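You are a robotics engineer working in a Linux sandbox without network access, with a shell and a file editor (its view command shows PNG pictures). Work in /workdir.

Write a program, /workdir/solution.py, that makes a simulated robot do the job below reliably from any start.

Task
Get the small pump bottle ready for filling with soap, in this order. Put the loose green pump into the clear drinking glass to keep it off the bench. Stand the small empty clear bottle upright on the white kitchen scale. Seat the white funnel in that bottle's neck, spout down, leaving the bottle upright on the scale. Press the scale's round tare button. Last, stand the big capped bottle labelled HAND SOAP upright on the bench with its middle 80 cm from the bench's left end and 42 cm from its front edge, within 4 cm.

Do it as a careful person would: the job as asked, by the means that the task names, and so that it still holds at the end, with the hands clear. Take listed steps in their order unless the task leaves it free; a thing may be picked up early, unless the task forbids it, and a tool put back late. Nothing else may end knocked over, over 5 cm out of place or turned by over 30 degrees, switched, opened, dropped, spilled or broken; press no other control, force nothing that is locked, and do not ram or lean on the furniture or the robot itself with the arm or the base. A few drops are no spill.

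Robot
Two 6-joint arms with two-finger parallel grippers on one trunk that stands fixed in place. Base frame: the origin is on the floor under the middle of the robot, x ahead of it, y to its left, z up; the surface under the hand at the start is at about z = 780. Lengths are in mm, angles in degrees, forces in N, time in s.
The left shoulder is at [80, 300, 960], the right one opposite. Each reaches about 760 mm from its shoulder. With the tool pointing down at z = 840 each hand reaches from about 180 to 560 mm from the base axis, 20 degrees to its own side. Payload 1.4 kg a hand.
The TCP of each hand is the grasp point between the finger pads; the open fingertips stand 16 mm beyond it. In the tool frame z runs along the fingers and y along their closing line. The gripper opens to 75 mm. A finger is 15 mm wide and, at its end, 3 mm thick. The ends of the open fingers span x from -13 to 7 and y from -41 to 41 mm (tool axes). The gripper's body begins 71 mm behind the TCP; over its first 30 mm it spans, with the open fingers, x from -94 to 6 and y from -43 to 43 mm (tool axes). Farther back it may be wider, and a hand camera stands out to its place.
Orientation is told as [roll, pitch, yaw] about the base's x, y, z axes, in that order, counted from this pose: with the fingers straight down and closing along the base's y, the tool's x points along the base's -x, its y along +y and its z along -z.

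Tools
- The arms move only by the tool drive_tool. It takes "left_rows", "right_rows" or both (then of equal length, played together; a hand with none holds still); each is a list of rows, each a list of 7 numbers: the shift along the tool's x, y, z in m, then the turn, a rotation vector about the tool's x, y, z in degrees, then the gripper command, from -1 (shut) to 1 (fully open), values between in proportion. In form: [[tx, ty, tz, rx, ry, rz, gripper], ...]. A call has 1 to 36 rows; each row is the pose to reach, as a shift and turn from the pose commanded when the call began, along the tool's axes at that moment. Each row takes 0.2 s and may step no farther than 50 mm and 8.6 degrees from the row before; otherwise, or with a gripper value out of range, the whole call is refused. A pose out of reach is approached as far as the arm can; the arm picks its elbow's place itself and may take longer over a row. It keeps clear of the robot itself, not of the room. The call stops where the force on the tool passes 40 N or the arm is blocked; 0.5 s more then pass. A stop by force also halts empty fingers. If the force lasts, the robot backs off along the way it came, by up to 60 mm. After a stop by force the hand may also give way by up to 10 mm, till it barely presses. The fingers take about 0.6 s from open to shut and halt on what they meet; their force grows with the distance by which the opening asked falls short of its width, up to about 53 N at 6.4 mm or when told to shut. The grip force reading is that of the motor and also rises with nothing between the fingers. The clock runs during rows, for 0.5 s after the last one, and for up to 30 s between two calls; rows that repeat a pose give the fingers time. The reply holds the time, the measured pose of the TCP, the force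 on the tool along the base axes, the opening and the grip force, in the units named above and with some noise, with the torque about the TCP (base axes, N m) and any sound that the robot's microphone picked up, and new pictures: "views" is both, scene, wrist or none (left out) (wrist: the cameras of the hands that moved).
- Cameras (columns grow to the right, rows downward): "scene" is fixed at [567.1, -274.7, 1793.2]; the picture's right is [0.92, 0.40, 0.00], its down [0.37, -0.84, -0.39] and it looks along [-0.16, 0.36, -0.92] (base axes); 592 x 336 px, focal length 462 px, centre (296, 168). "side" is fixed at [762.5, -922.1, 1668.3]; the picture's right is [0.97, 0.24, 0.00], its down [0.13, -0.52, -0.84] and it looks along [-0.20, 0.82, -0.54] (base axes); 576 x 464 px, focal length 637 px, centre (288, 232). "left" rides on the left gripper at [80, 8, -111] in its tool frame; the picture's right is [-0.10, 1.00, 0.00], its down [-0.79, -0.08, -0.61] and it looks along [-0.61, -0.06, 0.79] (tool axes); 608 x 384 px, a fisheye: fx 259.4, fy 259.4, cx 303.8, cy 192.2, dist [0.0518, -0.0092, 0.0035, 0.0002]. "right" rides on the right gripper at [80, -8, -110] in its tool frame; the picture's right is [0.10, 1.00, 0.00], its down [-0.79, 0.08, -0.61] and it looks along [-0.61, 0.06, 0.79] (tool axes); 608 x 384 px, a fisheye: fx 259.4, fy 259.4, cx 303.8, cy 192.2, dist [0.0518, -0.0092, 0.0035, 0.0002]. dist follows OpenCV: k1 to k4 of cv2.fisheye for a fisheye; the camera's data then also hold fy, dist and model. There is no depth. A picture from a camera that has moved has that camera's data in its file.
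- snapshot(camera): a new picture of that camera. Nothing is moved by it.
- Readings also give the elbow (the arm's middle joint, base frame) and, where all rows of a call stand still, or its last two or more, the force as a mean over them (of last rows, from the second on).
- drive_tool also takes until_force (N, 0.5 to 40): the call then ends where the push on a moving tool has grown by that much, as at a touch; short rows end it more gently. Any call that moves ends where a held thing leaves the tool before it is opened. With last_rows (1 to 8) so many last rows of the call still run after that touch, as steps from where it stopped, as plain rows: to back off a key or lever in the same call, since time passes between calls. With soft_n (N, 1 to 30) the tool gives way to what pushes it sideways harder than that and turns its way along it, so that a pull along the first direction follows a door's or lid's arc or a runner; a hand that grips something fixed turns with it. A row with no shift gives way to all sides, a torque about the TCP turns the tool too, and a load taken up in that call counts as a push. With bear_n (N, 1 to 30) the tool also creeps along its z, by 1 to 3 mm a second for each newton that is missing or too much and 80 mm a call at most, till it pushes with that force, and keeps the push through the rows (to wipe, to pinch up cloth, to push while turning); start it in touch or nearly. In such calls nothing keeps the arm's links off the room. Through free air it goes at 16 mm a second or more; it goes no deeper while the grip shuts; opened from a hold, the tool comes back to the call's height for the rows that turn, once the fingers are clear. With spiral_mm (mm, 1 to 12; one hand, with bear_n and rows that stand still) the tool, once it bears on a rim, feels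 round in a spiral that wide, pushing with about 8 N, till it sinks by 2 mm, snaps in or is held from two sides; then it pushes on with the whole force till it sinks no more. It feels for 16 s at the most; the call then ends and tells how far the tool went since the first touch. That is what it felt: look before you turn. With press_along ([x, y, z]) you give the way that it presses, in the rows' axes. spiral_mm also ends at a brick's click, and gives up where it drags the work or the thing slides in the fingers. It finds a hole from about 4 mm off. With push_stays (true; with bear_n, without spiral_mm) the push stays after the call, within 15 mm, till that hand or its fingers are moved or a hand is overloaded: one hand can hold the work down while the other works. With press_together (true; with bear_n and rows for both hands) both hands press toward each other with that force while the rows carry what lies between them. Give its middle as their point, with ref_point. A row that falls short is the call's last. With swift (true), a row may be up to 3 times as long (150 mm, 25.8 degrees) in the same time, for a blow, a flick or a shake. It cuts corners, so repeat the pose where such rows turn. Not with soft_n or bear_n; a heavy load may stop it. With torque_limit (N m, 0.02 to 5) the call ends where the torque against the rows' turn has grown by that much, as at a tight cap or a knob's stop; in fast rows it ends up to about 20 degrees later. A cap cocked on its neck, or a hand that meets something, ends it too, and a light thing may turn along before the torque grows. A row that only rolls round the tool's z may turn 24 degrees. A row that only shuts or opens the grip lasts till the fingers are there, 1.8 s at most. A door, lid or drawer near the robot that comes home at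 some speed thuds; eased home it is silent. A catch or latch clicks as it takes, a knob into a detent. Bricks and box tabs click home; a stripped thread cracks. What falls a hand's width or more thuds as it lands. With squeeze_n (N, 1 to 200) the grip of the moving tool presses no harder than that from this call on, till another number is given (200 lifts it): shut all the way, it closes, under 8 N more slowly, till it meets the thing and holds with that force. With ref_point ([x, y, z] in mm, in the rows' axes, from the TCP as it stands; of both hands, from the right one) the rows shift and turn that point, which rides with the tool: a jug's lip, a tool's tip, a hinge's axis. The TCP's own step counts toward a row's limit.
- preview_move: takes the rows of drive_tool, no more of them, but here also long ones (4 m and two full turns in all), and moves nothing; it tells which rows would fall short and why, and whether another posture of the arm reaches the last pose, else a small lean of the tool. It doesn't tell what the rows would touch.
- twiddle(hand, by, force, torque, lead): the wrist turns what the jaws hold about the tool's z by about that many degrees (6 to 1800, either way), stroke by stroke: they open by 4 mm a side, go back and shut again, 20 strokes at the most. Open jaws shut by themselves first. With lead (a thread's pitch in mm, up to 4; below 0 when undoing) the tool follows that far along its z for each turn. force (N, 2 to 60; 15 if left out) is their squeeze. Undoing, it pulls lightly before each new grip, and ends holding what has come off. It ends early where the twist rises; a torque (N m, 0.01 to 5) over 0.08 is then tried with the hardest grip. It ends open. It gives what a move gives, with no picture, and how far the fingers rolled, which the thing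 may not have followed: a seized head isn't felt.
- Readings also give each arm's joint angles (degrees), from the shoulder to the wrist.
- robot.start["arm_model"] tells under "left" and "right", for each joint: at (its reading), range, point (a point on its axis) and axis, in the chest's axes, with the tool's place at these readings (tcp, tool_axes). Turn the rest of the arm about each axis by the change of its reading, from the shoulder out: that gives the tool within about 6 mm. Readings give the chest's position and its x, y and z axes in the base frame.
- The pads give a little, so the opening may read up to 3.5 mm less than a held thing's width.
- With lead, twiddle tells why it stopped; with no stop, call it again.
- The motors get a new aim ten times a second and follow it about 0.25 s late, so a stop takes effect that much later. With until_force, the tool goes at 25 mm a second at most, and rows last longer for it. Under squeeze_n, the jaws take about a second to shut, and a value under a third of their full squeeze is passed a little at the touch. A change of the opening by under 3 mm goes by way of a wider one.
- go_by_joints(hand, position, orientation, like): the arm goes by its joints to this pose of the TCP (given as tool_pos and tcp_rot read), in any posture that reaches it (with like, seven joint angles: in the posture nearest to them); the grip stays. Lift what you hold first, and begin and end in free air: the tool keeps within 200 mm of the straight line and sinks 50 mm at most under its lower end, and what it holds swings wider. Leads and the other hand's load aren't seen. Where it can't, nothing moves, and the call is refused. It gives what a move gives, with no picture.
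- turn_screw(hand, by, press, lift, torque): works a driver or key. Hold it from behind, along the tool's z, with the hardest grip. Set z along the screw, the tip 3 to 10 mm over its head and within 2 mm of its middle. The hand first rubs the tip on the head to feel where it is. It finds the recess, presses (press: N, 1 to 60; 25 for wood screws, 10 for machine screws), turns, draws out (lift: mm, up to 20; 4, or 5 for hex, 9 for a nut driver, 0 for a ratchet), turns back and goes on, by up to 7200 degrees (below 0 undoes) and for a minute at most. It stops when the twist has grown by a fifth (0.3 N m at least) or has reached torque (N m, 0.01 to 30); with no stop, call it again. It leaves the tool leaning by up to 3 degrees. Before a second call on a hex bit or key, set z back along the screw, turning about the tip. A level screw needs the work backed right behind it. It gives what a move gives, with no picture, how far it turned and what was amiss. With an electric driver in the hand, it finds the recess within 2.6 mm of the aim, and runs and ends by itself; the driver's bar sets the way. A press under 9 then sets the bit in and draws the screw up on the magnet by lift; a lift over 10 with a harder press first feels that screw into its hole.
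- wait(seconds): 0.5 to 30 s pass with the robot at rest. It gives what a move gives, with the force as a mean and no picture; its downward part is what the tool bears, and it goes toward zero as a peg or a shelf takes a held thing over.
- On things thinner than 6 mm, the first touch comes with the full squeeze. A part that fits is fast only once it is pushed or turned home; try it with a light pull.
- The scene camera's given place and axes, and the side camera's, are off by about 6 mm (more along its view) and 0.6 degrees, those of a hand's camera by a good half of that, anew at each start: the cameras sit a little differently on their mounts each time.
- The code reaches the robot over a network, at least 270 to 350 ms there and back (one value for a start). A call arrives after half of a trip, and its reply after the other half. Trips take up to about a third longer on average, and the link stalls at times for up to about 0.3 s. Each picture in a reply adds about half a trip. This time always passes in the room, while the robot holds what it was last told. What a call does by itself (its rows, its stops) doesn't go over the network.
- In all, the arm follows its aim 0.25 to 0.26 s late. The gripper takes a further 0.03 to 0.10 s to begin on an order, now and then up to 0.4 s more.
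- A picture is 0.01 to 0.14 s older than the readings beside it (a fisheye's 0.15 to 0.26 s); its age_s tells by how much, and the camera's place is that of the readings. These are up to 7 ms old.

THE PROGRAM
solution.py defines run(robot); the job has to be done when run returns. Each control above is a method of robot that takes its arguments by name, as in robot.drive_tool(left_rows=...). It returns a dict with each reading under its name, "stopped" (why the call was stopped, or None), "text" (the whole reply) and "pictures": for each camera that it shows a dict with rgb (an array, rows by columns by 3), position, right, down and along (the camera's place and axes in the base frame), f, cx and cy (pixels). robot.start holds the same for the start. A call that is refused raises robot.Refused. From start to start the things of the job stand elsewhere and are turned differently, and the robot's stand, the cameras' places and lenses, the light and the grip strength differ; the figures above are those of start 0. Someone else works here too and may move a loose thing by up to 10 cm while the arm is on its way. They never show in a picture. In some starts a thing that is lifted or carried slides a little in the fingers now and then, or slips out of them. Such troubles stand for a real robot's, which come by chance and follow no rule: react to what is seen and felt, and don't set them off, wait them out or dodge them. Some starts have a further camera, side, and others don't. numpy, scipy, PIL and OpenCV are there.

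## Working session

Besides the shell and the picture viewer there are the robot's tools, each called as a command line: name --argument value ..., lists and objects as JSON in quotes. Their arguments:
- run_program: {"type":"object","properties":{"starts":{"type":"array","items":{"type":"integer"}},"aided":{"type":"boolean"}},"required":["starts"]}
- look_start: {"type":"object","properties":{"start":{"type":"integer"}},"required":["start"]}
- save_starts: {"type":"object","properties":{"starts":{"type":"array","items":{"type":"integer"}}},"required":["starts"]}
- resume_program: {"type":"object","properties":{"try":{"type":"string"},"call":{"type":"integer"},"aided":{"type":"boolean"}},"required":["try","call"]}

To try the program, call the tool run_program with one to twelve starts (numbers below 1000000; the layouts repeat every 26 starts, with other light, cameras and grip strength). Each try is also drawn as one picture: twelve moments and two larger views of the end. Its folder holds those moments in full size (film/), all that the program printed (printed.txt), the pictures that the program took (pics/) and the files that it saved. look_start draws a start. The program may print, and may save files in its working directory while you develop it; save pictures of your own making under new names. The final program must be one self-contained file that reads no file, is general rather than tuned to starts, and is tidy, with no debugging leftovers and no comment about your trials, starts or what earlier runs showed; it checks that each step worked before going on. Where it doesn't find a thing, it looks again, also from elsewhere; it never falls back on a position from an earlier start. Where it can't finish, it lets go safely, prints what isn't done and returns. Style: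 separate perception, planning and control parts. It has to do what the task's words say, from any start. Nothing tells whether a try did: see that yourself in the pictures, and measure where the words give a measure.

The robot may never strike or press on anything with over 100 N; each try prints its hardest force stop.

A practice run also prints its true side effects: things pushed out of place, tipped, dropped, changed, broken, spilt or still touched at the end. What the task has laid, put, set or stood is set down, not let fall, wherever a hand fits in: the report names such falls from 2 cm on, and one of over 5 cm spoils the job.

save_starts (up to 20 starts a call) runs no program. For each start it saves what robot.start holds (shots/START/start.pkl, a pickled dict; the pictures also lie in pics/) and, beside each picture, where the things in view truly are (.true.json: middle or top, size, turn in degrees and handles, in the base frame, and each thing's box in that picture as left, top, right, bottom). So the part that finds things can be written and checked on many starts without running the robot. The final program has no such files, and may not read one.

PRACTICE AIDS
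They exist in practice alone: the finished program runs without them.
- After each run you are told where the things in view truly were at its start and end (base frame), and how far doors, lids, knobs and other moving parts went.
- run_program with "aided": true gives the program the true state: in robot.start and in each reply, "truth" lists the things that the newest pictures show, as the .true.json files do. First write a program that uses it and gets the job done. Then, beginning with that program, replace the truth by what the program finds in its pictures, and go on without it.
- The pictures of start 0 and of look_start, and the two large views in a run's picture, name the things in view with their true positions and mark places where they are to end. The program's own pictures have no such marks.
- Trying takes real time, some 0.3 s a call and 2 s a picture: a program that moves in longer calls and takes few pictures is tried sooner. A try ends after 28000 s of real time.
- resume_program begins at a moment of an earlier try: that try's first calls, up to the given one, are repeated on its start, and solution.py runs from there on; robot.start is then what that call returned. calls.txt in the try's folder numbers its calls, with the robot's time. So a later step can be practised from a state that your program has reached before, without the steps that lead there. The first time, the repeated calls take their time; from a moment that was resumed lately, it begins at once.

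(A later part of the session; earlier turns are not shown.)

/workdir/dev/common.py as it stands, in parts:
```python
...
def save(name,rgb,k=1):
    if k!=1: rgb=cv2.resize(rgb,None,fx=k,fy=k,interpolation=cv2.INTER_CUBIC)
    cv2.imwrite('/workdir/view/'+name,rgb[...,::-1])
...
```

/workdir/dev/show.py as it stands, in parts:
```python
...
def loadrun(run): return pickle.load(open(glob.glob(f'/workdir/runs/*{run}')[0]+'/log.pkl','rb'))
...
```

```bash
cd /workdir; cat src/g_control.py; cat dev/hook.py
```

```text
# ======================================================================================
# Control
# ======================================================================================


class Trouble(Exception):
    """Something did not work out."""


@dataclass
class Leg:
    """Joint angles to go along by about step mm a row, and the weight in N that is borne at their end."""
    path: list
    step: float
    load: float = None
    least_rows: int = 0


class Arm:
    """Drives one arm along joint paths, leading its soft joints by what friction and load hold back."""

    FRICTION = np.array([0.2, 0.3, 0.18, 0.3, 0.33, 0.22])
    FRICTION_PER_BURDEN = np.array([0.0, 0.2, 0.23, 0.35, 0.0, 0.0])
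    SAG = np.array([0.0, -0.09, -0.13, 0.08, 0.0, 0.0])
    GIVE_PER_NM = np.array([0.0, 0.72, 0.72, 5.7, 5.7, 5.7])
    TAKE_UP = 0.3
    ROWS_PER_CALL = 36

    def __init__(self, robot, world, hand):
        self.robot, self.world, self.hand, self.chain = robot, world, hand, world.chains[hand]
        self.commanded = self.chain.tool(world.angles[hand])
        self.opening, self.load, self.reply = FULL_OPENING, 0.0, robot.start
        self.free_moves = np.inf

    def send(self, poses, **options):
        """Commands one row for each pose."""
        for first in range(0, len(poses), self.ROWS_PER_CALL):
            part = poses[first:first + self.ROWS_PER_CALL]
            rows = [np.r_[as_six(inverse(self.commanded) @ pose) / np.repeat((1000, 1), 3),
                          2 * self.opening / FULL_OPENING - 1].tolist() for pose in part]
            try:
                self.reply = self.robot.drive_tool(**{self.hand + "_rows": rows}, **options)
            except self.robot.Refused as refusal:
                raise Trouble(f"a move was refused: {refusal}") from refusal
            self.world.read(self.reply)
            self.commanded = part[-1]
            if self.reply["stopped"] or "out of reach" in self.reply["text"]:
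                self.free_moves = 0
            if reason := self.reply["stopped"]:
                self.commanded, self.load = self.chain.tool(self.world.angles[self.hand]), 0.0
                raise Trouble(reason)

    def follow(self, *legs):
        """Goes along legs without a halt, and ends at rest."""
        angles, poses = self.world.angles[self.hand], [self.commanded]
        lead = self.chain.solve(self.commanded) - angles - self.load * self.lift_lead(angles)
        for leg in legs:
            load = self.load if leg.load is None else leg.load
            rows = self.paced(np.vstack([angles, *leg.path]), leg)
            for row, borne in zip(rows, np.linspace(self.load, load, len(rows) + 1)[1:]):
                friction = self.FRICTION + self.FRICTION_PER_BURDEN * abs(Chain.burdens(row))
                sliding = self.SAG + np.sign(row - angles) * friction
                lead = sliding + (lead - sliding) * np.exp(-abs(row - angles) / self.TAKE_UP)
                led = np.clip(row + lead + borne * self.lift_lead(row), Chain.LOW, Chain.HIGH)
                poses += self.small_steps(poses[-1], self.chain.tool(led))
                angles = row
            self.load = load
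        self.send(poses[1:] + poses[-1:])

    def paced(self, path, leg):
        """The joint angles of each row along a path, easing in and out."""
        tools = [self.chain.tool(angles) for angles in path]
        changes = np.array([as_six(inverse(a) @ b) for a, b in itertools.pairwise(tools)])
        travel = np.r_[0, np.cumsum(np.maximum(length(changes[:, :3]), 5.5 * length(changes[:, 3:])))]
        count = max(int(travel[-1] / leg.step) + 3, leg.least_rows)
        paces = np.minimum(3, np.minimum(np.arange(count), np.arange(count)[::-1]) + 1)
        marks = travel[-1] * np.cumsum(paces) / paces.sum()
        return np.stack([np.interp(marks, travel, column) for column in path.T], axis=1)

    @staticmethod
    def small_steps(first, last):
        change = as_six(inverse(first) @ last)
        count = int(max(length(change[:3]) / 48, length(change[3:]) / 8.2)) + 1
        return [first @ nudge(change * share) for share in np.linspace(0, 1, count + 1)[1:]]

    def lift_lead(self, angles):
        """The lead of the joints that bears one newton at the tool."""
        return self.GIVE_PER_NM * np.degrees(self.chain.levers(angles)[2]) / 1000

    def resettle(self, wanted):
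        """After a stop or a row that fell short, learns the commanded pose again from how free moves end."""
        angles = self.world.angles[self.hand]
        miss = as_six(inverse(self.chain.tool(wanted)) @ self.chain.tool(angles))
        if length(miss[:3]) > 9 or length(miss[3:]) > 3:
            self.free_moves = 0
        self.commanded = self.chain.tool(self.chain.solve(self.commanded) + (angles - wanted) / max(self.free_moves, 1))
        self.free_moves += 1

    def grip(self, opening, squeeze=200):
        self.opening = opening
        self.send([self.commanded] * 2, squeeze_n=squeeze)


class Pilot:
    """Takes the hands along planned ways; a hand that is not needed is parked beside the robot."""

    def __init__(self, robot, world, planner):
        self.world, self.planner = world, planner
        self.arms = {hand: Arm(robot, world, hand) for hand in HANDS}
        self.last_out = None

    def travel(self, hand, angles):
        """Goes to joint angles by a route clear of everything."""
        path = self.planner.route(hand, self.world.angles[hand], angles)
        self.arms[hand].follow(Leg(path, 18 if self.world.held(hand) else 40))
        self.arms[hand].resettle(angles)

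    def park(self, *hands):
        for hand in sorted(hands, key=lambda hand: hand != self.last_out):
            if not self.planner.is_parked(hand):
                self.travel(hand, self.planner.parked(hand))

    def go(self, hand, tool):
        """Brings a hand out to a pose; the other one makes room unless it holds something."""
        if not self.world.held(OTHER[hand]):
            self.park(OTHER[hand])
        self.last_out = hand
        self.travel(hand, self.planner.posture(hand, tool))

    def move(self, hand, tool, step=10, within=np.inf, load=None):
        """Goes straight to a pose, and makes up for what it misses by more than the given distance."""
        self.arms[hand].follow(Leg(self.planner.line(hand, tool), step, load))
        tool = self.world.tool(hand, self.planner.posture(hand, tool))
        for _ in range(4):
            now = self.world.tool(hand)
            if not within < length((tool - now)[:3, 3] * (1, 1, 0.5)) < 12:
                break
            change = as_six(inverse(now) @ tool) * np.repeat((1, 0.25), 3)
            self.arms[hand].follow(Leg(self.planner.line(hand, now @ nudge(change)), step))

    def dip(self, hand, depth):
        """Lowers a held thing a little; it sways less than in a straight move, in which joints offset each other."""
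        self.arms[hand].follow(Leg([self.planner.dipped(hand, depth)], 6))

    def heave(self, hand, tool, lift, weight):
        """Lifts, carries and lowers a heavy thing in one go: an arm that halts under it counts as blocked."""
        planner, over = self.planner, raised(tool, lift)
        up = planner.line(hand, raised(self.world.tool(hand), lift))
        across = planner.route(hand, up[-1], planner.posture(hand, over))
        self.arms[hand].follow(Leg(up, 40, weight, 9), Leg(across, 40, weight, 15),
                               Leg(planner.line(hand, tool, over), 40, 0.0, 11))

    def rise(self, hand):
        """Lifts the hand straight up, till it and what it holds are higher than the things of the job."""
        tool = self.world.tool(hand)
        lowest = place(tool, np.vstack([FINGER, CAMERA_BODY]))[:, 2].min()
        if held := self.world.held(hand):
            lowest = min(lowest, self.world.position(held, SHAPES[held].foot())[2])
        if lowest < SAFE_HEIGHT:
            self.move(hand, raised(tool, SAFE_HEIGHT + 10 - lowest), 20)
# ---- dev hook
import pickle as _pk, traceback as _tb, time as _time, zlib as _z
_RESUME=("027_start55",112)
class _Rec:
    def __init__(s,robot):
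        s.old=_pk.load(open('/workdir/runs/%s/log.pkl'%_RESUME[0],'rb'))[0][:_RESUME[1]+1] if robot.start['time_s']>1 else [('start',{},robot.start)]
        s.r=robot;s.Refused=robot.Refused;s.start=s.old[0][2];s.log=s.old[:1];s.out=[];s.truth={};s.looks=[];s.moves=[];s.take(robot.start)
    def take(s,r):
        for t in r.get('truth') or []:
            o=s.truth.get(t['name']);s.truth[t['name']]=t
            if o and t['name'] in ('kitchen scale','tumbler','clear bottle','small funnel','soap refill bottle','green pump') and length(np.subtract(t['centre'],o['centre']))>2.5: s.say('      true',t['name'],o['centre'],'->',t['centre'])
    def say(s,*a): s.out.append('%3d '%(len(s.log)-1)+' '.join(str(x) for x in a))
    def __getattr__(s,n):
        def f(**k):
            assert len(s.log)>=len(s.old) or s.old[len(s.log)][0]==n
            r=getattr(s.r,n)(**k) if len(s.log)>=len(s.old) else s.old[len(s.log)][2];s.log.append((n,k,r));s.take(r)
            extra=[l for l in r['text'].split('\n') if not l.startswith(('left_','right_','chest','time_s','truth')) and 'joints allow' not in l and 'stop' not in l[:5] and n!='snapshot']
            if extra or r['stopped']: s.say('TEXT',r['stopped'],extra)
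            return r
        return f
def _trace(rec):
    np.set_printoptions(suppress=True,precision=1,linewidth=220)
    def wrap(cls,name,before=None,after=None):
        if not hasattr(cls,name): return
        old=getattr(cls,name);old=getattr(old,'old',old)
        def new(self,*a,**k):
            b=before(self,*a,**k) if before else None
            r=old(self,*a,**k)
            if after: after(self,b,r,*a,**k)
            return r
        new.old=old;setattr(cls,name,new)
    rec.depth=0
    def tb(self,*a): rec.depth+=1
    def ta(self,b,r,pic,name,*a):
        rec.depth-=1
        if r[0]>.25: rec.say('    try',name,'%.2f'%r[0],place(r[1],SHAPES[name].middle()).round(),round(lean(r[1])),round(bearing(r[1][:3,2])))
    wrap(Tracker,'try_out',tb,ta)
    def ob(self,pic,*a,**k): return self.world.tool(pic.camera)[:3,3] if pic.camera in HANDS else 0
    def oa(self,b,r,pic,*a,**k):
        if rec.depth: return
        w=self.world;h=w.held(pic.camera) if pic.camera in HANDS else None
        rec.say('  look',pic.camera,ob(self,pic)-b,' '.join(f'{n[:3]}{v:.2f}' for n,v in r.items()),*(('grip',as_six(w.grip(h))) if h else ()))
        rec.looks.append((len(rec.log)-1,pic.camera,w.camera(pic),{n:w.pose(n) for n in w.things},r,np.packbits(pic.open),{h:w.tool(h) for h in HANDS}))
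    wrap(Tracker,'observe',ob,oa)
    def fa(self,b,r,*legs):
        path=legs[-1].path
        w=self.world;h=self.hand;t=w.tool(h)
        rec.say('  move',h,'t',self.reply['time_s'],t[:3,3],'err',t[:3,3]-w.tool(h,path[-1])[:3,3],'F',w.force[h],'w',w.opening[h])
        rec.moves.append((h,b,path[-1],self.chain.solve(self.commanded),w.angles[h],self.load,w.held(h)))
    wrap(Arm,'follow',lambda self,*a,**k:self.world.angles[self.hand],fa)
    wrap(Arm,'grip',None,lambda self,b,r,*a,**k:rec.say('  grip',a,'w',self.world.opening[self.hand],self.reply[self.hand+'_grasp_force']))
    wrap(Finder,'best',None,lambda self,b,r,name,*a:rec.say('  find',name,self.picture.camera,*[f'{s:.2f}{p[:2,3].round()}' for s,p in r[:4]]))
    for n in ('grasp','press'): wrap(Planner,n,None,lambda self,b,r,*a,n=n,**k:rec.say('plan',n,*a[:1],r and (r.hand,float(round(r.cost,1)),'tilt',round(180-lean(r.tool)))))
    for C in (Scout,Handler):
      for n,f in list(vars(C).items()):
        if callable(f) and n not in('picture','expect','__init__','convincing','has_slipped','check_hold','guesses','take_overview','sources','watch','is_heavy'):
            wrap(C,n,lambda self,*a,n=n,**k:rec.say(n.upper(),*[x for x in a if isinstance(x,str)]))
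    wrap(Trouble,'__init__',lambda self,*a:rec.say('TROUBLE',*a))
_run=run
def run(robot):
    rec=_Rec(robot);_trace(rec);t=_time.process_time()
    try: _run(rec)
    except Exception: rec.say(_tb.format_exc());print(_tb.format_exc()[-400:])
    finally:
        open('trace.txt','w').write('\n'.join(rec.out)+'\n')
        open('log.pkl','wb').write(_pk.dumps((rec.log,rec.looks,rec.moves)))
        print(len(rec.log),'calls; cpu %.0f;'%(_time.process_time()-t),[l.split()[0] for l in rec.out if 'TROUBLE' in l][:9])
```

```bash
cd /workdir; cat src/h_job.py | head -270 
```

```text
# ======================================================================================
# The job
# ======================================================================================


class Scout:
    """Takes pictures, from wherever it needs to, and keeps the world up to date with them."""

    SURE, LOST = 0.58, 0.28

    def __init__(self, robot, world, planner, pilot):
        self.robot, self.world, self.planner, self.pilot = robot, world, planner, pilot
        self.tracker = Tracker(world)
        self.fixed_cameras = [camera for camera in ("scene", "side") if camera in robot.start["pictures"]]
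        self.overview, self.usual_support, self.last_seen_in = None, {}, {}
        self.lost, self.missed = {}, set()

    def picture(self, camera):
        return self.tracker.prepare(camera, self.robot.snapshot(camera=camera)["pictures"][camera])

    def view(self, point, distance, swing=0.0, hands=HANDS):
        """A picture of a point from a hand's camera, or None if no hand can get one."""
        plan = self.planner.view(point, distance, swing, hands)
        if plan:
            self.pilot.go(plan.hand, plan.tool)
        return plan and self.picture(plan.hand)

    def second_camera(self, hand, point):
        """A camera that watches a point where a hand works: the other hand's, if it can get there."""
        plan = self.planner.view(point, 280, 0, [OTHER[hand]], best_tilt=50)
        if plan:
            self.pilot.go(plan.hand, plan.tool)
        return plan.hand if plan else "scene"

    @staticmethod
    def convincing(name):
        """The support in a hand's picture from which a thing counts as found."""
        return 0.42 if name == "bottle" else 0.52

    # ---- the first look round

    def clear_view(self):
        """Takes both hands straight up from where they start, and out of the way."""
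        for hand in HANDS:
            self.tracker.prepare(hand, self.robot.start["pictures"][hand])
        for hand in HANDS:
            path = self.planner.line(hand, raised(self.world.tool(hand), 150))
            self.pilot.arms[hand].follow(Leg(path + list(spaced(path[-1], self.planner.parked(hand), 4)), 40))

    def survey(self):
        """Finds the bench and the things, and learns how the arms and cameras truly stand."""
        world = self.world
        self.pilot.park(*HANDS)
        world.things.clear()
        self.overview = self.picture("scene")
        self.find_front()
        finder, ahead = Finder(world, self.overview), world.position("front", 280 * X)
        for name, looks in LOOKS.items():
            for _, pose in finder.find(name, looks[:1], ahead, 600)[:1]:
                world.rest(name, pose, 30)
                finder.rule_out([name])
        self.take_overview()
        supports = [self.align(hand) for hand in HANDS[::-1]]
        self.find_end()
        for name in LOOKS:
            if max(support.get(name, 0) for support in supports) < self.convincing(name):
                self.locate(name, world.pose(name) if name in world.things else shift(ahead), 600)
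        self.review()

    def find_front(self):
        """Finds the bench's front edge."""
        ahead = np.array([300.0, 0.0, BENCH_HEIGHT])
        pictures = itertools.chain([self.overview], map(self.picture, self.fixed_cameras[1:]),
                                   (self.view(ahead, 400, 0, [hand]) for hand in HANDS))
        for picture in filter(None, pictures):
            for score, pose in Finder(self.world, picture).find_front()[:1]:
                if score > 0.3:
                    self.world.rest("front", pose, 30)
                    self.tracker.observe(picture, ["front"], near=True)
                    return
        raise Trouble("the bench's front edge was not found")

    def find_end(self):
        """Finds the bench's left end by looking along its front edge."""
        world = self.world
        abreast = place(inverse(world.pose("front")), world.chains["left"].base)[1]
        pictures = (self.view(world.position("front", (100, abreast + further, 0)), 450, 0, ["left"])
                    for further in (350, 550, 150, 750))
        for picture in filter(None, itertools.chain(pictures, [self.overview])):
            self.tracker.observe(picture)
            for score, pose in Finder(world, picture).find_end()[:1]:
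                if score > 0.5:
                    world.rest("end", pose, 30)
                    self.tracker.observe(picture, ["end"], near=True)
                    return
        raise Trouble("the bench's left end was not found")

    def align(self, hand):
        """Learns how an arm truly stands from what its camera sees of the known things."""
        world = self.world
        middle = np.mean([world.position(name) for name in ("scale", "scale", "pump", "front") if name in world.things], axis=0)
        for distance, swing in ((400, 0), (450, 30), (350, -30), (500, 0)):
            if picture := self.view(middle, distance, swing, [hand]):
                before = copy.deepcopy(world.belief)
                support = self.tracker.observe(picture)
                if sum(value for value in support.values() if value > 0.5) > 1.8:
                    return support
                world.belief = before
        raise Trouble(f"the {hand} hand's camera does not show the things")

    # ---- keeping track

    def lose(self, name):
        """Notes that a thing is no longer where it was known to be, but may be anywhere around."""
        if name in self.world.things:
            self.lost[name] = self.world.pose(name)
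            self.world.clutter.mark(self.world.middle(name), 140, BENCH_HEIGHT + BOTTLE_TOP)
            del self.world.things[name]

    def take_overview(self):
        """Notes how well each thing shows in the overview, and what else stands on the bench."""
        self.usual_support = self.tracker.observe(self.overview, near=True)
        self.last_seen_in.update({name: self.overview for name, support in self.usual_support.items() if support > 0.35})
        finder = Finder(self.world, self.overview)
        finder.rule_out(self.world.things)
        finder.map_clutter()

    def review(self):
        """Looks over the bench with the arms out of the way, and finds again what has moved."""
        self.pilot.park(*HANDS)
        self.overview = self.picture("scene")
        support = self.tracker.observe(self.overview)
        for name in LOOKS:
            if support.get(name, 1) < 0.7 * self.usual_support.get(name, 0.6):
                self.lose(name)
        self.take_overview()
        for name in sorted(LOOKS, key=lambda name: name not in BASES.values()):
            if name in self.lost:
                self.locate(name, self.lost[name], 300)
                del self.lost[name]
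                self.take_overview()

    def sources(self, near):
        """Pictures to seek a thing in, each taken only once the earlier ones have not helped."""
        yield self.overview
        for camera in self.fixed_cameras[1:]:
            self.pilot.park(*HANDS)
            yield self.picture(camera)
        for offset, swing in ((0 * X, 0), (130 * Y, 40), (-130 * Y, -40), (130 * X, 0), (-130 * X, 0)):
            if picture := self.view(near + offset, 350, swing):
                self.tracker.observe(picture)
                yield picture

    def guesses(self, name, picture, looks, near, within):
        """The poses, with their scores, that a picture suggests for a thing; a lying one also end for end."""
        earlier = self.last_seen_in.get(name) if picture is self.overview else None
        finder = Finder(self.world, self.tracker.unexplained(picture, name), earlier)
        finder.rule_out(set(self.world.things) - {"scale", name})
        found = finder.find(name, looks, near, within)[:5]
        for score, pose in found[:3]:
            if lean(pose) > 20:
                middle = place(pose, SHAPES[name].middle())
                found.append((0.9 * score, shift(middle) @ turn(180 * Z) @ shift(-middle) @ pose))
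        return found

    def locate(self, name, last, within):
        """Finds a thing afresh: each guess from one picture is checked in another, from close by."""
        world, middle = self.world, SHAPES[name].middle()
        near, viewed = world.grounded(place(last, middle)), []
        world.things.pop(name, None)
        for source in self.sources(near):
            guesses = self.guesses(name, source, LOOKS[name], near, within)
            guesses.insert(1, (0.1, last))
            for _, pose in guesses[:4]:
                point = place(pose, middle)
                repeats = sum(length(point - other) < 40 for other in viewed)
                viewed.append(point)
                picture = repeats < 3 and self.view(point, 280, (0, 45, -45)[repeats])
                if picture and self.choose(name, picture, guesses + [(0.1, seat) for seat in self.planner.seats(name)], point):
                    return
        raise Trouble(f"the {name} was not found")

    def choose(self, name, picture, guesses, point):
        """Takes the guess around a point that a hand's picture bears out best, if that is convincing."""
        self.tracker.observe(picture)
        picture = self.tracker.unexplained(picture, name)
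        trials = [(*self.tracker.try_out(picture, name, pose, 6), score) for score, pose in guesses
                  if length(place(pose, SHAPES[name].middle()) - point) < 120]
        support, pose, _ = max(trials, key=lambda trial: trial[0] + 0.3 * trial[2])
        if support > self.convincing(name):
            self.world.rest(name, pose, 6)
            self.tracker.observe(picture, [name], near=True)
        return name in self.world.things

    def expect(self, cameras, *names):
        """Looks, expecting these things where they are thought to be; tells how well each thing in view is seen."""
        held = self.world.held(cameras[0])
        if held:
            self.world.doubt(held, [1.5, 0.3, 1.5, 1.5, 2, 1.5])
        sights = {}
        for picture in [self.picture(camera) for camera in cameras]:
            for name, support in self.tracker.observe(picture).items():
                if self.tracker.shown[name] > 0.3 and name in LOOKS:
                    sights.setdefault(name, {})[picture] = support
        if held in sights:
            self.seek_in_hand(held, list(sights[held]))
        supports = {name: max(sight.values()) for name, sight in sights.items()}
        for name in filter(sights.get, names):
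            picture = max(sights[name], key=sights[name].get)
            if supports[name] < self.SURE and self.seek_nearby(name, supports[name], picture) < self.LOST:
                self.lose(name)
                raise Trouble(f"the {name} is not where it was")
        return supports

    def watch(self, hand, name):
        """Looks at a thing on the way to it; if another one does not show, that is once a reason to stop."""
        for other, support in self.expect([hand], name).items():
            if other != name and support < self.LOST and (name, other) not in self.missed:
                self.missed.add((name, other))
                raise Trouble(f"the {other} may have moved")

    def seek_in_hand(self, name, pictures):
        """Follows a held thing if it has clearly slid in the fingers: more of its outline must then lie on edges."""
        world = self.world
        share, count = self.tracker.on_edges(pictures, name)
        for (slide, swing), order in itertools.product(((5, 5), (10, 12)), itertools.permutations(pictures)):
            before = copy.deepcopy(world.belief)
            world.doubt(name, [slide, 0.5, slide, swing / 2, swing, swing / 2])
            for picture in order:
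                self.tracker.observe(picture, [name])
            new_share, new_count = self.tracker.on_edges(pictures, name)
            if new_share > share + 0.1 and new_count > 1.1 * count:
                share, count = new_share, new_count
            else:
                world.belief = before

    def seek_nearby(self, name, support, picture):
        """Follows a resting thing if it clearly shows somewhere close by; tells how well it is seen."""
        world, pose = self.world, self.world.pose(name)
        looks = [look for look in LOOKS[name] if abs(lean(look.rest) - lean(pose)) < 15]
        picture = self.tracker.unexplained(picture, name)
        for _, guess in self.guesses(name, picture, looks, world.middle(name), 100)[:3]:
            better, pose = self.tracker.try_out(picture, name, guess, 6)
            if better > max(support + 0.2, self.SURE):
                world.rest(name, pose, 10)
                support = self.tracker.observe(picture, [name], near=True).get(name, 0)
        return support


class Handler:
    """Picks things up, sets them down and presses the button, checking each by sight and by feel."""

    SQUEEZE = {"pump": 30, "bottle": 15, "funnel": 12, "soap": 200}
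    WEIGHTS = {"pump": 0.15, "bottle": 0.1, "funnel": 0.1, "soap": 4.5}
    LIFT = 24.0

    def __init__(self, world, planner, pilot, scout):
        self.world, self.planner, self.pilot, self.scout = world, planner, pilot, scout

    def bring(self, name):
        """Takes a thing to where it belongs or, if it lies awkwardly, to a better place to take it from."""
        grasp, aside = self.planner.grasp(name), None
        if not grasp:
            grasp, aside = self.planner.relay(name) or (None, None)
        if grasp:
            self.pick(name, grasp)
            self.put_down(name, grasp.hand, aside)
        else:
            self.tow(name)
```

```bash
cd /workdir; cat src/h_job.py | tail -n +271 
```

```text
    def tow(self, name):
        """Draws a thing nearer that no hand can take where it lies."""
        pinch = self.planner.pinch(name)
        if not pinch:
            raise Trouble(f"no hand can take the {name} where it is")
        hand, arm = pinch.hand, self.pilot.arms[pinch.hand]
        self.approach(name, pinch, TOW_OPENING)
        self.scout.lose(name)
        try:
            arm.grip(0, self.SQUEEZE[name])
            self.pilot.move(hand, self.planner.towed(hand, self.world.tool(hand)), 8)
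        finally:
            arm.grip(TOW_OPENING)
            self.pilot.move(hand, backed(self.world.tool(hand), HOVER / 2))

    def approach(self, name, grasp, opening):
        """Brings the open fingers round a thing in steps, each aimed by a new look."""
        world, hand = self.world, grasp.hand
        self.pilot.arms[hand].opening = opening
        distances = [120, HOVER, 35, 0]
        if self.planner.strain(hand, [backed(grasp.tool, distances[0])], opening, name) > 4:
            del distances[0]
        self.pilot.go(hand, backed(grasp.tool, distances[0]))
        for distance in distances[1:] + [0]:
            world.doubt(name, [1, 1, 0, 0, 0, 1])
            self.scout.watch(hand, name)
            tool = backed(self.planner.adjusted(name, grasp), distance)
            if length(place(tool, distance * Z) - grasp.tool[:3, 3]) > 20:
                raise Trouble(f"the {name} has moved")
            if length((tool - world.tool(hand))[:3, 3] * (1, 1, 0.5)) > 2:
                self.pilot.move(hand, tool, within=np.inf if distance > 50 else 2.5 if distance else 1.5)
        if length((tool - world.tool(hand))[:3, 3]) > 9:
            raise Trouble(f"the fingers did not get to the {name}")

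    def pick(self, name, grasp):
        world, hand, arm = self.world, grasp.hand, self.pilot.arms[grasp.hand]
        self.approach(name, grasp, OPENINGS[name])
        arm.grip(0, self.SQUEEZE[name])
        if not grasp.hold.widths[0] < world.opening[hand] < grasp.hold.widths[1]:
            arm.grip(OPENINGS[name])
            self.pilot.move(hand, backed(world.tool(hand), HOVER))
            self.scout.lose(name)
            raise Trouble(f"the fingers did not close well on the {name}")
        tool = world.tool(hand)
        off_centre = place(inverse(tool), self.planner.adjusted(name, grasp)[:3, 3])[1]
        world.put(name, shift(-off_centre * tool[:3, 1]) @ world.pose(name), [1, 1, 1, 2, 1, 2], hand)
        self.scout.usual_support.pop(name, None)
        self.check_hold([hand])

    def is_heavy(self, name):
        return self.WEIGHTS[name] > 1

    def has_slipped(self, hand):
        return self.world.opening[hand] < 5 or "left the tool" in self.pilot.arms[hand].reply["text"]

    def check_hold(self, cameras, *others):
        """Feels and looks whether the first camera's hand still holds its thing, and how."""
        if self.has_slipped(cameras[0]):
            raise Trouble(f"the {self.world.held(cameras[0])} is not in the fingers")
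        return self.scout.expect(cameras, *others)

    def put_down(self, name, hand, aside=None):
        """Lifts the held thing and sets it down where it belongs, or at a rest aside."""
        world, planner, lift = self.world, self.planner, self.LIFT
        heavy = self.is_heavy(name)
        for slant_allowed in (4, 5, 6, 7, 8, 10):
            if lift > 0 and not heavy:
                self.pilot.move(hand, raised(world.tool(hand), lift), load=self.WEIGHTS[name])
                self.check_hold([hand])
            self.pilot.park(OTHER[hand])
            plan = aside or planner.release(name, hand, world.grip(name))
            if not plan:
                raise Trouble(f"the {name} cannot be set down as it is held")
            descent = Descent(planner, name, plan.thing, for_good=not aside)
            if (self.heave if heavy else self.lower)(hand, descent, slant_allowed):
                return self.let_go(hand, [] if aside else planner.seats(name))
            lift = descent.top - descent.miss()[2]
        raise Trouble(f"the {name} could not be brought to its place")

    def heave(self, hand, descent, slant_allowed):
        """Takes a heavy thing to its rest without a halt; tells whether it is seen to be there."""
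        stage = descent.stages[-1]
        self.pilot.heave(hand, descent.tool(stage.height), descent.top, self.WEIGHTS[descent.name])
        self.check_hold([hand])
        miss = descent.miss()
        return length(miss[:2]) < stage.allowed and miss[2] < 3 + slant_allowed and descent.slant() < slant_allowed

    def lower(self, hand, descent, slant_allowed):
        """Carries the held thing over its rest and lowers it in stages; tells whether it got there."""
        cameras = [hand]
        if length(descent.miss()[:2]) > descent.stages[0].allowed or descent.slant() > slant_allowed:
            self.pilot.go(hand, descent.tool(descent.top))
        in_view = self.check_hold(cameras)
        if "bottle" in descent.bases or not set(descent.bases) <= set(in_view):
            foot = self.world.position(descent.name, SHAPES[descent.name].foot())
            cameras.append(self.scout.second_camera(hand, foot))
        if descent.bases:
            self.check_hold(cameras, *descent.bases)
        return descent.slant() < slant_allowed and all(self.reach(cameras, descent, stage) for stage in descent.stages)

    def reach(self, cameras, descent, stage):
        """Brings the held thing to a stage of its descent; tells whether it is seen to be there."""
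        hand, first, last = cameras[0], stage is descent.stages[0], stage is descent.stages[-1]
        if stage.in_neck:
            self.pilot.dip(hand, descent.miss()[2] - stage.height)
            self.check_hold(cameras, *descent.bases)
            return length(descent.miss()[:2]) < stage.allowed and descent.miss()[2] < FUNNEL_DEPTH - 3
        for repeat in range(4):
            if last:
                self.pilot.move(hand, descent.tool(stage.height - 3 * repeat), 4, load=0)
            elif repeat or not first:
                self.pilot.move(hand, descent.tool(stage.height), 6, stage.allowed if stage.allowed < 3 else np.inf)
            if repeat or not first:
                self.check_hold(cameras, *descent.bases)
            miss = descent.miss()
            if length(miss[:2]) < stage.allowed + repeat / 3 and (miss[2] < 7 or not last):
                return True
            if length(miss[:2]) > stage.allowed + (20 if first else 6):
                break
        return False

    def let_go(self, hand, seats):
        """Opens the fingers and draws them back; the thing settles into the nearest of the seats, if any."""
        world, name = self.world, self.world.held(hand)
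        pose = world.pose(name)
        self.pilot.arms[hand].grip(OPENINGS[name])
        if seats:
            pose = min(seats, key=lambda seat: length(as_six(inverse(pose) @ seat)))
        elif lean(pose) < 20:
            pose[:3, 3] = world.grounded(pose[:3, 3])
        world.rest(name, pose, 4)
        self.scout.expect([hand])
        self.pilot.move(hand, backed(world.tool(hand), HOVER))
        world.doubt(name, [2, 2, 0, 0, 0, 2])
        self.scout.expect([hand])

    def tare(self):
        """Presses the tare button, a little harder at a time, till it clicks, and then home."""
        plan = self.planner.press()
        if not plan:
            raise Trouble("no hand can get at the tare button")
        world, hand, arm = self.world, plan.hand, self.pilot.arms[plan.hand]
        button = world.position("scale", BUTTON)
        arm.opening = 0
        self.pilot.go(hand, raised(plan.tool, 50))
        for height in (20, 7):
            self.scout.expect([hand], "scale")
            drift = world.position("scale", BUTTON) - button
            if length(drift) > 20:
                raise Trouble("the scale has moved")
            tool = shift(drift) @ plan.tool
            self.pilot.move(hand, raised(tool, height), within=1.5)
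        for force in np.arange(0, 5, 0.8):
            self.pilot.move(hand, raised(tool, -3), 3, load=-force)
            if clicked := "click" in arm.reply["text"]:
                with contextlib.suppress(Trouble):
                    self.pilot.move(hand, raised(tool, -3), 3, load=-force - 1.6)
                break
        self.pilot.move(hand, world.tool(hand), 3, load=0)
        self.pilot.move(hand, raised(tool, 50))
        if not clicked:
            raise Trouble("the tare button did not click")

    def recover(self, hand):
        """Frees a hand after trouble: what it still holds is set down, and it rises clear."""
        world, arm = self.world, self.pilot.arms[hand]
        if (name := world.held(hand)) and not self.is_heavy(name) and not self.has_slipped(hand):
            with contextlib.suppress(Trouble):
                if aside := self.planner.aside(name, hand, world.grip(name)):
                    self.pilot.rise(hand)
                    self.put_down(name, hand, aside)
        if name := world.held(hand):
            room = self.planner.room_below(hand)
            self.scout.lose(name)
            if world.opening[hand] > 3 and "left the tool" not in arm.reply["text"]:
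                with contextlib.suppress(Trouble):
                    self.pilot.move(hand, raised(world.tool(hand), -room), 5, load=0)
                arm.grip(OPENINGS[name])
            arm.grip(float(np.clip(world.opening[hand], 0, FULL_OPENING)))
        if not self.planner.is_parked(hand):
            arm.load = 0.0
            self.pilot.rise(hand)


class Job:
    """Takes the steps in their order, each till it is seen to hold."""

    STEPS = {"pump": "put the pump into the glass", "bottle": "stand the clear bottle on the scale",
             "funnel": "seat the funnel in the bottle", "tare": "press the tare button",
             "soap": "stand the soap bottle at its place"}
    ATTEMPTS = 9

    def __init__(self, robot):
        self.world = World(robot.start)
        self.planner = Planner(self.world)
        self.pilot = Pilot(robot, self.world, self.planner)
        self.scout = Scout(robot, self.world, self.planner, self.pilot)
        self.handler = Handler(self.world, self.planner, self.pilot, self.scout)
        self.taken = set()

    def holds(self, step):
        """Whether a step was taken and its result is still there."""
        if step not in self.taken or step == "tare":
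            return step in self.taken
        if not {step, BASES.get(step, step)} <= set(self.world.things):
            return False
        pose = self.world.pose(step)
        off = place(pose, -60 * Z * (step == "pump")) - self.planner.goal(step)
        sideways, (low, high), slant = {"pump": (30, (25, 75), 60), "bottle": (45, (-6, 6), 10),
                                        "funnel": (12, (-12, 12), 22), "soap": (26, (-6, 6), 10)}[step]
        return length(off[:2]) < sideways and low < off[2] < high and lean(pose) < slant

    def undone(self):
        return [step for step in self.STEPS if not self.holds(step)]

    def attempt(self, step):
        self.taken -= {"tare", "soap"} if step != "soap" else {"soap"}
        if step == "tare":
            self.handler.tare()
        else:
            self.handler.bring(step)
        self.taken.add(step)

    def guarded(self, action, *arguments):
        """Does something; after trouble it frees the hands. Tells whether all went well."""
        try:
            action(*arguments)
        except Trouble as trouble:
            print("Trouble:", trouble)
            for hand in HANDS:
                with contextlib.suppress(Trouble):
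                    self.handler.recover(hand)
            return False
        return True

    def run(self):
        attempts = dict.fromkeys(self.STEPS, 0)
        informed = self.guarded(self.scout.clear_view) and any(self.guarded(self.scout.survey) for _ in range(2))
        while informed and (steps := self.undone()) and attempts[steps[0]] < self.ATTEMPTS:
            attempts[steps[0]] += 1
            self.guarded(self.attempt, steps[0])
            informed = any(self.guarded(self.scout.review) for _ in range(2))
        self.guarded(self.pilot.park, *HANDS)
        for step in self.undone():
            print("Not done:", self.STEPS[step])


def run(robot):
    Job(robot).run()
```

```bash
cd /workdir/dev; cat ed.py rp.py t64.py t65.py t66.py t67.py
```

```text
def sub(f,*pairs):
    f='/workdir/src/'+f if not f.startswith('/') else f
    s=open(f).read()
    for a,b in zip(pairs[::2],pairs[1::2]):
        assert s.count(a)==1,(s.count(a),a)
        s=s.replace(a,b)
    open(f,'w').write(s)
def between(f,a,b,new):
    f='/workdir/src/'+f if not f.startswith('/') else f
    s=open(f).read();assert s.count(a)==1,(s.count(a),a);i=s.index(a);j=s.index(b,i+1) if b else len(s)
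    open(f,'w').write(s[:i]+new+s[j:])
from show import *
np.set_printoptions(suppress=True,precision=1,linewidth=200)
class Stop(BaseException): pass
class Fake:
    class Refused(Exception): pass
    def __init__(s,log,last): s.log=log;s.i=0;s.last=last;s.start=log[0][2]
    def __getattr__(s,n):
        if n.startswith('__'): raise AttributeError(n)
        def f(**k):
            s.i+=1
            if s.i>s.last: raise Stop()
            assert s.log[s.i][0]==n,(s.i,n,s.log[s.i][0])
            return s.log[s.i][2]
        return f
def replay(run,last):
    log,_,_=loadrun(run);job=Job(Fake(log,last))
    try: job.run()
    except Stop: pass
    return job
from show import *
def truths(log):
    T={};out=[]
    for l in log:
        for t in l[2].get('truth') or []: T[t['name']]=t
        out.append(dict(T))
    return out
def marks(run):
    tr=open(f'/workdir/runs/{run}/trace.txt').read().split('\n')
    return lambda key:[int(l.split()[0]) for l in tr if key in l]
def berr(P,T):
    t=T['clear bottle'];s=T['kitchen scale']
    S=shift([*s['centre'][:2],780])@turn((s['yaw']+90)*Z);E=S@inverse(P['scale'])@P['bottle']
    return place(E,64*Z)-t['centre'],wrapped(bearing(E[:3,0])-t['yaw'],180)
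if __name__=='__main__':
  for d in sorted(sum((glob.glob('/workdir/runs/'+a+'*') for a in sys.argv[1:]),[])):
    run=d.split('/')[-1];log,looks,_=loadrun(run);T=truths(log);m=marks(run)
    try:
        pd=m('PUT_DOWN bottle')[0];lg=[i for i in m('LET_GO') if i>pd][0];bf=m('BRING funnel')[0];sc=[i for i in m('SECOND_CAMERA') if i>bf][0]
    except IndexError: continue
    out=[]
    for i in (pd-2,pd,lg,bf,sc+6):
        l=[l for l in looks if l[0]<=i and 'bottle' in l[3] and len(l[4])>1][-1]
        e,s=berr(l[3],T[l[0]]);out.append('%4.1f %+4.0f s%+3.0f %.2f'%(length(e[:2]),e[2],s,l[4].get('bottle',0)))
        if i==pd: out[-1]+=' w%.1f rel%+3.0f'%(log[i-1][2][l[1]+'_width'],wrapped(T[i]['clear bottle']['yaw']+90-bearing(l[6][l[1]][:3,1]),180))
    print(run[:3],run[-2:],' | '.join(out))
from t64 import *
from multiprocessing import Pool
def getpic(log,l):
    i,c=l[:2];pic=Picture(c,next(x[2]['pictures'][c] for x in log[i::-1] if c in x[2]['pictures']));pic.open=np.unpackbits(l[5])[:pic.open.size].reshape(pic.open.shape);return pic
def tpose(P,T):
    t=T['clear bottle'];s=T['kitchen scale'];S=shift([*s['centre'][:2],780])@turn((s['yaw']+90)*Z)
    return P['scale']@inverse(S)@shift(np.subtract(t['centre'],64*Z))@turn(t['yaw']*Z)
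st=np.arange(-14,14.1,1.0);G=lattice(st,st,[0]);SP=np.arange(-90,90,15)
def volume(pic,cam,pose):
    back=inverse(cam);V=[];n=0
    for sp in SP:
        p=pose@turn(sp*Z);rel=back@p;ol=SHAPES['bottle'].outline(inverse(rel)[:3,3]);px,nr=pic.trace(ol,rel)
        keep=np.unique(px//max(2,np.ptp(px,axis=0).max()/40),axis=0,return_index=True)[1]
        q=pic.project(place(back,place(p,ol.points[keep])[:,None]+G))
        e=np.where(pic.shows(q),soft(pic.responses(ol.cues[keep],q,nr[keep,None]),0.05),0.25);V.append(e.mean(0));n=pic.shows(px[keep]).mean()
    return np.array(V),n
def best(V):
    a,b=np.unravel_index(V.argmax(),V.shape);return '%.0f/%+d'%(length(G[b]),SP[a])
def f(d):
    run=d.split('/')[-1];log,looks,_=loadrun(run);T=truths(log);m=marks(run)
    try: pd=m('PUT_DOWN bottle')[0];lg=[i for i in m('LET_GO') if i>pd][0];bf=m('BRING funnel')[0];sc=[i for i in m('SECOND_CAMERA') if i>bf][0]
    except IndexError: return ''
    L={(l[0],l[1]):l for l in looks if lg<l[0]<=sc+3 and 'bottle' in l[4] and len(l[4])>1};out=[];tot=0;Vs=[]
    for k,l in L.items():
        V,n=volume(getpic(log,l),l[2],tpose(l[3],T[sc]));out.append(k[1][0]+best(V));Vs.append(V)
    return f'{run[:3]} {run[-2:]} ALL {best(sum(Vs))} LAST2 {best(Vs[-1]+Vs[-2])} | '+' '.join(out)
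if __name__=='__main__':
  with Pool(2) as p:
    for r in p.imap(f,sorted(sum((glob.glob('/workdir/runs/'+a+'*') for a in sys.argv[1:]),[]))): print(r[:150])
from rp import *
from multiprocessing import Pool
def f(d):
    run=d.split('/')[-1];log,_,_=loadrun(run)
    if not log[0][2].get('truth') or log[3][0]!='snapshot': return None
    T={t['name']:t for l in log[:4] for t in l[2].get('truth') or []}
    job=Job(Fake(log,3));s=job.scout;w=job.world;s.clear_view();s.overview=s.picture('scene')
    try: s.find_front()
    except Stop: return None
    finder,ahead=Finder(w,s.overview),w.position('front',280*X);R={}
    for name,looks in LOOKS.items():
        found=finder.best(name,looks[0],finder.spots(looks[0],ahead,600),looks[0].turns);c=np.array(T[NAMES[name]]['centre'])
        R[name]=[(sc,place(p,SHAPES[name].middle()),length((place(p,SHAPES[name].middle())-c)[:2])) for sc,p in found]
        good=[p for (sc,p),r in zip(found,R[name]) if r[2]<35]
        if good: w.rest(name,good[0],30);finder.rule_out([name])
    return run,ahead,R
with Pool(2) as p: res=[r for r in p.map(f,sorted(sum((glob.glob('/workdir/runs/'+a+'*') for a in sys.argv[1:]),[]))) if r]
pickle.dump(res,open('first.pkl','wb'))
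import pickle,numpy as np
res=pickle.load(open('first.pkl','rb'));print(len(res))
L=np.linalg.norm
for label,within,mode in (('old',600,0),('none',1e5,0),('mean600',600,1),('mean400',400,1),('mean300',300,1)):
    M={}
    for run,ahead,R in res:
        got=[]
        for n,c in R.items():
            near=np.mean(got,0) if mode and got else ahead
            sc=[(s/(1+(L((p-near)[:2])/(within if got else 600))**2),e) for s,p,e in c]
            t=max([s for s,e in sc if e<35],default=0);fa=max([s for s,e in sc if e>=60],default=.05)
            M.setdefault(n,[]).append((round(float(t/fa),2),run[-2:]))
            got+=[p for s,p,e in c if e<35][:1]
    print(label);[print('  ',n,sorted(v)[:5]) for n,v in M.items()]
```

```bash
cd /workdir; cp -r src src_v7; cd dev; cat show.py t68.py; ./trs 030_start77 0 60 | head -70
```

```text
from dbg import *
import sys
def loadrun(run): return pickle.load(open(glob.glob(f'/workdir/runs/*{run}')[0]+'/log.pkl','rb'))
def draw(log,look,name=None,size=int(os.environ.get("SZ",360))):
    i,c,cam,P,sup,op,tools=look;pic=Picture(c,next(l[2]['pictures'][c] for l in log[i::-1] if c in l[2]['pictures']))
    if name: im=crop(pic,cam,P[name],SHAPES[name],size,1.5)
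    else:
        im=pic.rgb.astype(np.uint8);pic.open=np.unpackbits(op)[:pic.open.size].reshape(pic.open.shape)
        for n,p in P.items():
            if n not in SHAPES: continue
            rel=inverse(cam)@p;px,_=pic.trace(SHAPES[n].outline(inverse(rel)[:3,3]),rel);px=px[pic.shows(px)];px=px[np.unique(px//5,axis=0,return_index=True)[1]].round().astype(int);im[px[:,1],px[:,0]]=(255,0,255)
        if c in HANDS: im=im[::-1,::-1].copy()
    cv2.putText(im,str(i),(4,16),0,.55,(255,255,0),1);return im
if __name__=='__main__':
    ims=[];name=None
    for a in sys.argv[1:]:
        if '_' in a: log,looks,_=loadrun(a)
        elif a.isdigit(): ims.append(draw(log,min(looks[::-1],key=lambda l:abs(l[0]-int(a))),name))
        else: name=None if a=='all' else a
    save('a.png',mosaic(ims,min(len(ims),5 if max(i.shape[1] for i in ims)<400 else 3)))
from rp import *
res=pickle.load(open('first.pkl','rb'));ims=[]
for name in ('glass','funnel','bottle','pump'):
    rows=[]
    for run,ahead,R in res:
        t=max([c for c in R[name] if c[2]<35],key=lambda c:c[0],default=R[name][0]);fa=max([c for c in R[name] if c[2]>=60],key=lambda c:c[0],default=None)
        if fa: rows.append((t[0]/fa[0],run,t,fa))
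    seen=set()
    for m,run,t,fa in sorted(rows,key=lambda r:r[0]):
        if run[4:] in seen: continue
        seen.add(run[4:])
        if len(seen)>(10 if name!='pump' else 5): break
        log,_,_=loadrun(run);pic=Picture('scene',log[3][2]['pictures']['scene'])
        for c in (t,fa):
            u=pic.project(place(inverse(pic.stated),c[1]));k=2.6
            im=cv2.warpAffine(pic.rgb.astype(np.uint8),np.array([[k,0,90-k*u[0]],[0,k,90-k*u[1]]]),(180,180),flags=cv2.INTER_CUBIC)
            cv2.putText(im,f'{run[-2:]} {c[0]:.2f}',(2,14),0,.5,(255,255,0),1);ims.append(im)
save('a.png',mosaic(ims,10))
 0 look left [ 0. 0. -0.] fin0.91 grip [ 0. -0. 0. -0. -0. 0.]
 0 look right [0. 0. 0.] fin0.81 grip [-0. -0. -0. 0. -0. 0.]
 1 move left t 5.1 [ 79.9 524.8 1050.1] err [ 0.1 -0.9 0.1] F [1.9 1.1 2. ] w 75.0
 2 move right t 10.0 [ 79.5 -525.5 1050.9] err [-0.3 -0. 0.9] F [ 2.5 -1.9 2.9] w 75.0
 2 SURVEY
 3 FIND_FRONT
 3 find front scene 0.47[454. 4.] 0.28[423. 4.] 0.28[147. 4.] 0.21[388. -1.]
 3 look scene 0 fro0.81
 3 find scale scene 0.81[277. 555.] 0.33[301. 579.] 0.32[265. 545.] 0.27[165. 823.]
 3 find soap scene 0.57[563. 586.] 0.22[571. 567.] 0.13[551. 571.] 0.10[488. 260.]
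 3 find pump scene 0.77[457. 286.] 0.64[477. 259.] 0.40[449. 279.] 0.36[462. 289.]
 3 find funnel scene 0.82[627. 300.] 0.53[771. 190.] 0.45[659. 274.] 0.37[449. 476.]
 3 find glass scene 0.89[324. 270.] 0.58[771. 199.] 0.37[373. 235.] 0.37[628. 298.]
 3 find bottle scene 0.44[447. 483.] 0.36[777. 171.] 0.35[789. 196.] 0.30[477. 456.]
 3 look scene 0 fro0.82 sca0.92 soa0.56 pum0.72 fun0.95 gla0.97 bot0.48
 3 ALIGN right
 4 move right t 22.2 [281.9 169.1 979.9] err [-0.5 -0.7 1.2] F [-1.3 -4.6 -0.6] w 75.0
 5 look right [-4.5 4.6 -3.7] fro0.56 sca0.78 soa0.48 pum0.77 fun0.80 gla0.78 bot0.15
 5 ALIGN left
 6 move right t 30.6 [ 69.7 -526.1 1051. ] err [ 0.2 -0. 0.7] F [ 1.4 -0.7 2.7] w 75.0
 7 move left t 35.0 [329.7 343.6 978. ] err [-0.3 -0.3 0.1] F [-1.2 -0.7 0.4] w 75.0
 8 look left [-3.6 6.1 1.7] fro0.88 sca0.96 soa0.63 pum0.68 fun0.73 gla0.87 bot0.06
 8 FIND_END
 9 move left t 40.8 [ -3.7 482.3 1040.4] err [-0.2 -1.2 -0.3] F [0.6 1.3 1.7] w 75.0
 10 look left [ 0.6 3.8 -1.1] sca0.97
 10 find end left 0.62[-275. 735.] 0.28[-306. 762.] 0.21[-250. 697.] 0.20[-329. 791.]
 10 look left [-0. -0. -0.] end0.87
 10 LOCATE bottle
 10 find bottle scene
 10 find bottle scene 0.17[808. 125.] 0.13[384. 545.]
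 11 move left t 49.8 [633. 207.2 967.4] err [-0.4 -2.6 1.4] F [-9.1 1.5 -3.5] w 75.0
 12 CHOOSE bottle
 12 look left [-2. -2.7 -1.7] fro0.96 fun0.98
 13 move left t 52.8 [607. 196.9 982. ] err [0.1 0.4 0.4] F [ 6.1 -1.9 1.4] w 75.0
 14 CHOOSE bottle
 14 look left [-0.2 0.2 -0.2] fro0.93 fun0.99
 15 move left t 57.4 [ 348.7 456.5 1010.1] err [-1. 0.7 1.2] F [3.4 0.8 1.3] w 75.0
 16 CHOOSE bottle
 16 look left [ 1.1 -0.8 0.1] sca0.95 soa0.66 pum0.69 fun0.79 gla0.94
 17 move left t 62.2 [534.3 88.6 978.6] err [ 0.1 -0.9 0.7] F [-3.5 2.2 0.2] w 75.0
 18 CHOOSE bottle
 18 look left [-0.7 -0.5 0.6] soa0.65 fun0.85
 19 move left t 68.8 [ 74.3 529.3 1050.6] err [ 0.4 -0.9 0. ] F [1.4 1. 1.5] w 75.0
 20 find bottle side 0.23[845. 91.] 0.20[811. 187.] 0.20[935. -35.] 0.19[897. -7.]
 20 find bottle side 0.41[920. 175.] 0.33[860. 96.] 0.33[907. 156.] 0.30[919. 158.]
 21 move left t 79.5 [616.2 179.5 977.9] err [-0.5 -1.3 0.1] F [-7.6 2.2 -1.3] w 75.0
 22 CHOOSE bottle
 22 look left [-0.2 0.6 -0.5] fro0.94 fun0.99
 22 look left [-0.3 0.2 -0.1] bot0.46
 23 move left t 86.7 [ 72.6 530. 1050.4] err [-0.9 -0.2 -0.1] F [2.1 1.2 2.7] w 75.0
 24 look scene 0 fro0.79 sca0.91 soa0.54 pum0.70 fun0.97 gla0.97
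 24 look scene 0 fro0.79 sca0.91 soa0.54 pum0.71 fun0.97 gla0.97
 24 BRING pump
 24 plan grasp pump ('left', 0.6, 'tilt', 0)
 24 PICK pump
 24 APPROACH pump
 25 move left t 93.2 [458.1 272.5 920.1] err [-0.4 -1.6 0.1] F [-2.1 0. 0.1] w 50.0
 26 look left [-0.4 0.3 -0.7] fro0.86 pum0.79 fun0.80 gla0.69 bot0.09
 26 TROUBLE the bottle may have moved
 27 move left t 96.3 [ 458.2 272.3 1000.7] err [ 0.5 -0.4 2.6] F [ 3.9 -1. 1.2] w 50.0
 28 move left t 101.5 [ 70.5 531.3 1050.1] err [-1.9 -0.6 -0.4] F [-0.5 1.5 3.5] w 50.0
 29 look scene 0 fro0.79 sca0.91 soa0.58 pum0.69 fun0.97 gla0.97
 29 look scene 0 fro0.79 sca0.91 soa0.58 pum0.68 fun0.96 gla0.97
 29 BRING pump
 29 plan grasp pump ('left', 0.5, 'tilt', 0)
 29 PICK pump
 29 APPROACH pump
 30 move left t 108.0 [458.3 272.5 919.6] err [-0.4 -1.4 -0.4] F [-4.4 1.4 -0.9] w 50.0
 31 look left [ 0.2 0.4 -0.3] fro0.85 pum0.78 fun0.83 gla0.71 bot0.09
 32 move left t 111.3 [458.4 273.7 875.2] err [-0.5 0.1 0.1] F [-0.2 0.1 2.3] w 50.0
```

```bash
cd /workdir/dev; export OMP_NUM_THREADS=1; python - <<'E'
from show import *
log,_,_=loadrun('030_start77')
im=log[3][2]['pictures']['scene']['rgb']
from PIL import Image
Image.fromarray(np.asarray(im,np.uint8)).resize((1184,672),Image.BICUBIC).save('/workdir/view/a.png')
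for t in log[3][2]['truth']: print(t['name'],t['centre'],t.get('size'))
E
```

```text
green pump [428.0, 307.0, 794.0] [29.0, 28.0, 129.0]
tumbler [331.0, 253.0, 826.0] [80.0, 78.0, 92.0]
clear bottle [456.0, 465.0, 844.0] [49.0, 38.0, 128.0]Traceback (most recent call last):
  File "<stdin>", line 6, in <module>
KeyError: 'centre'
```

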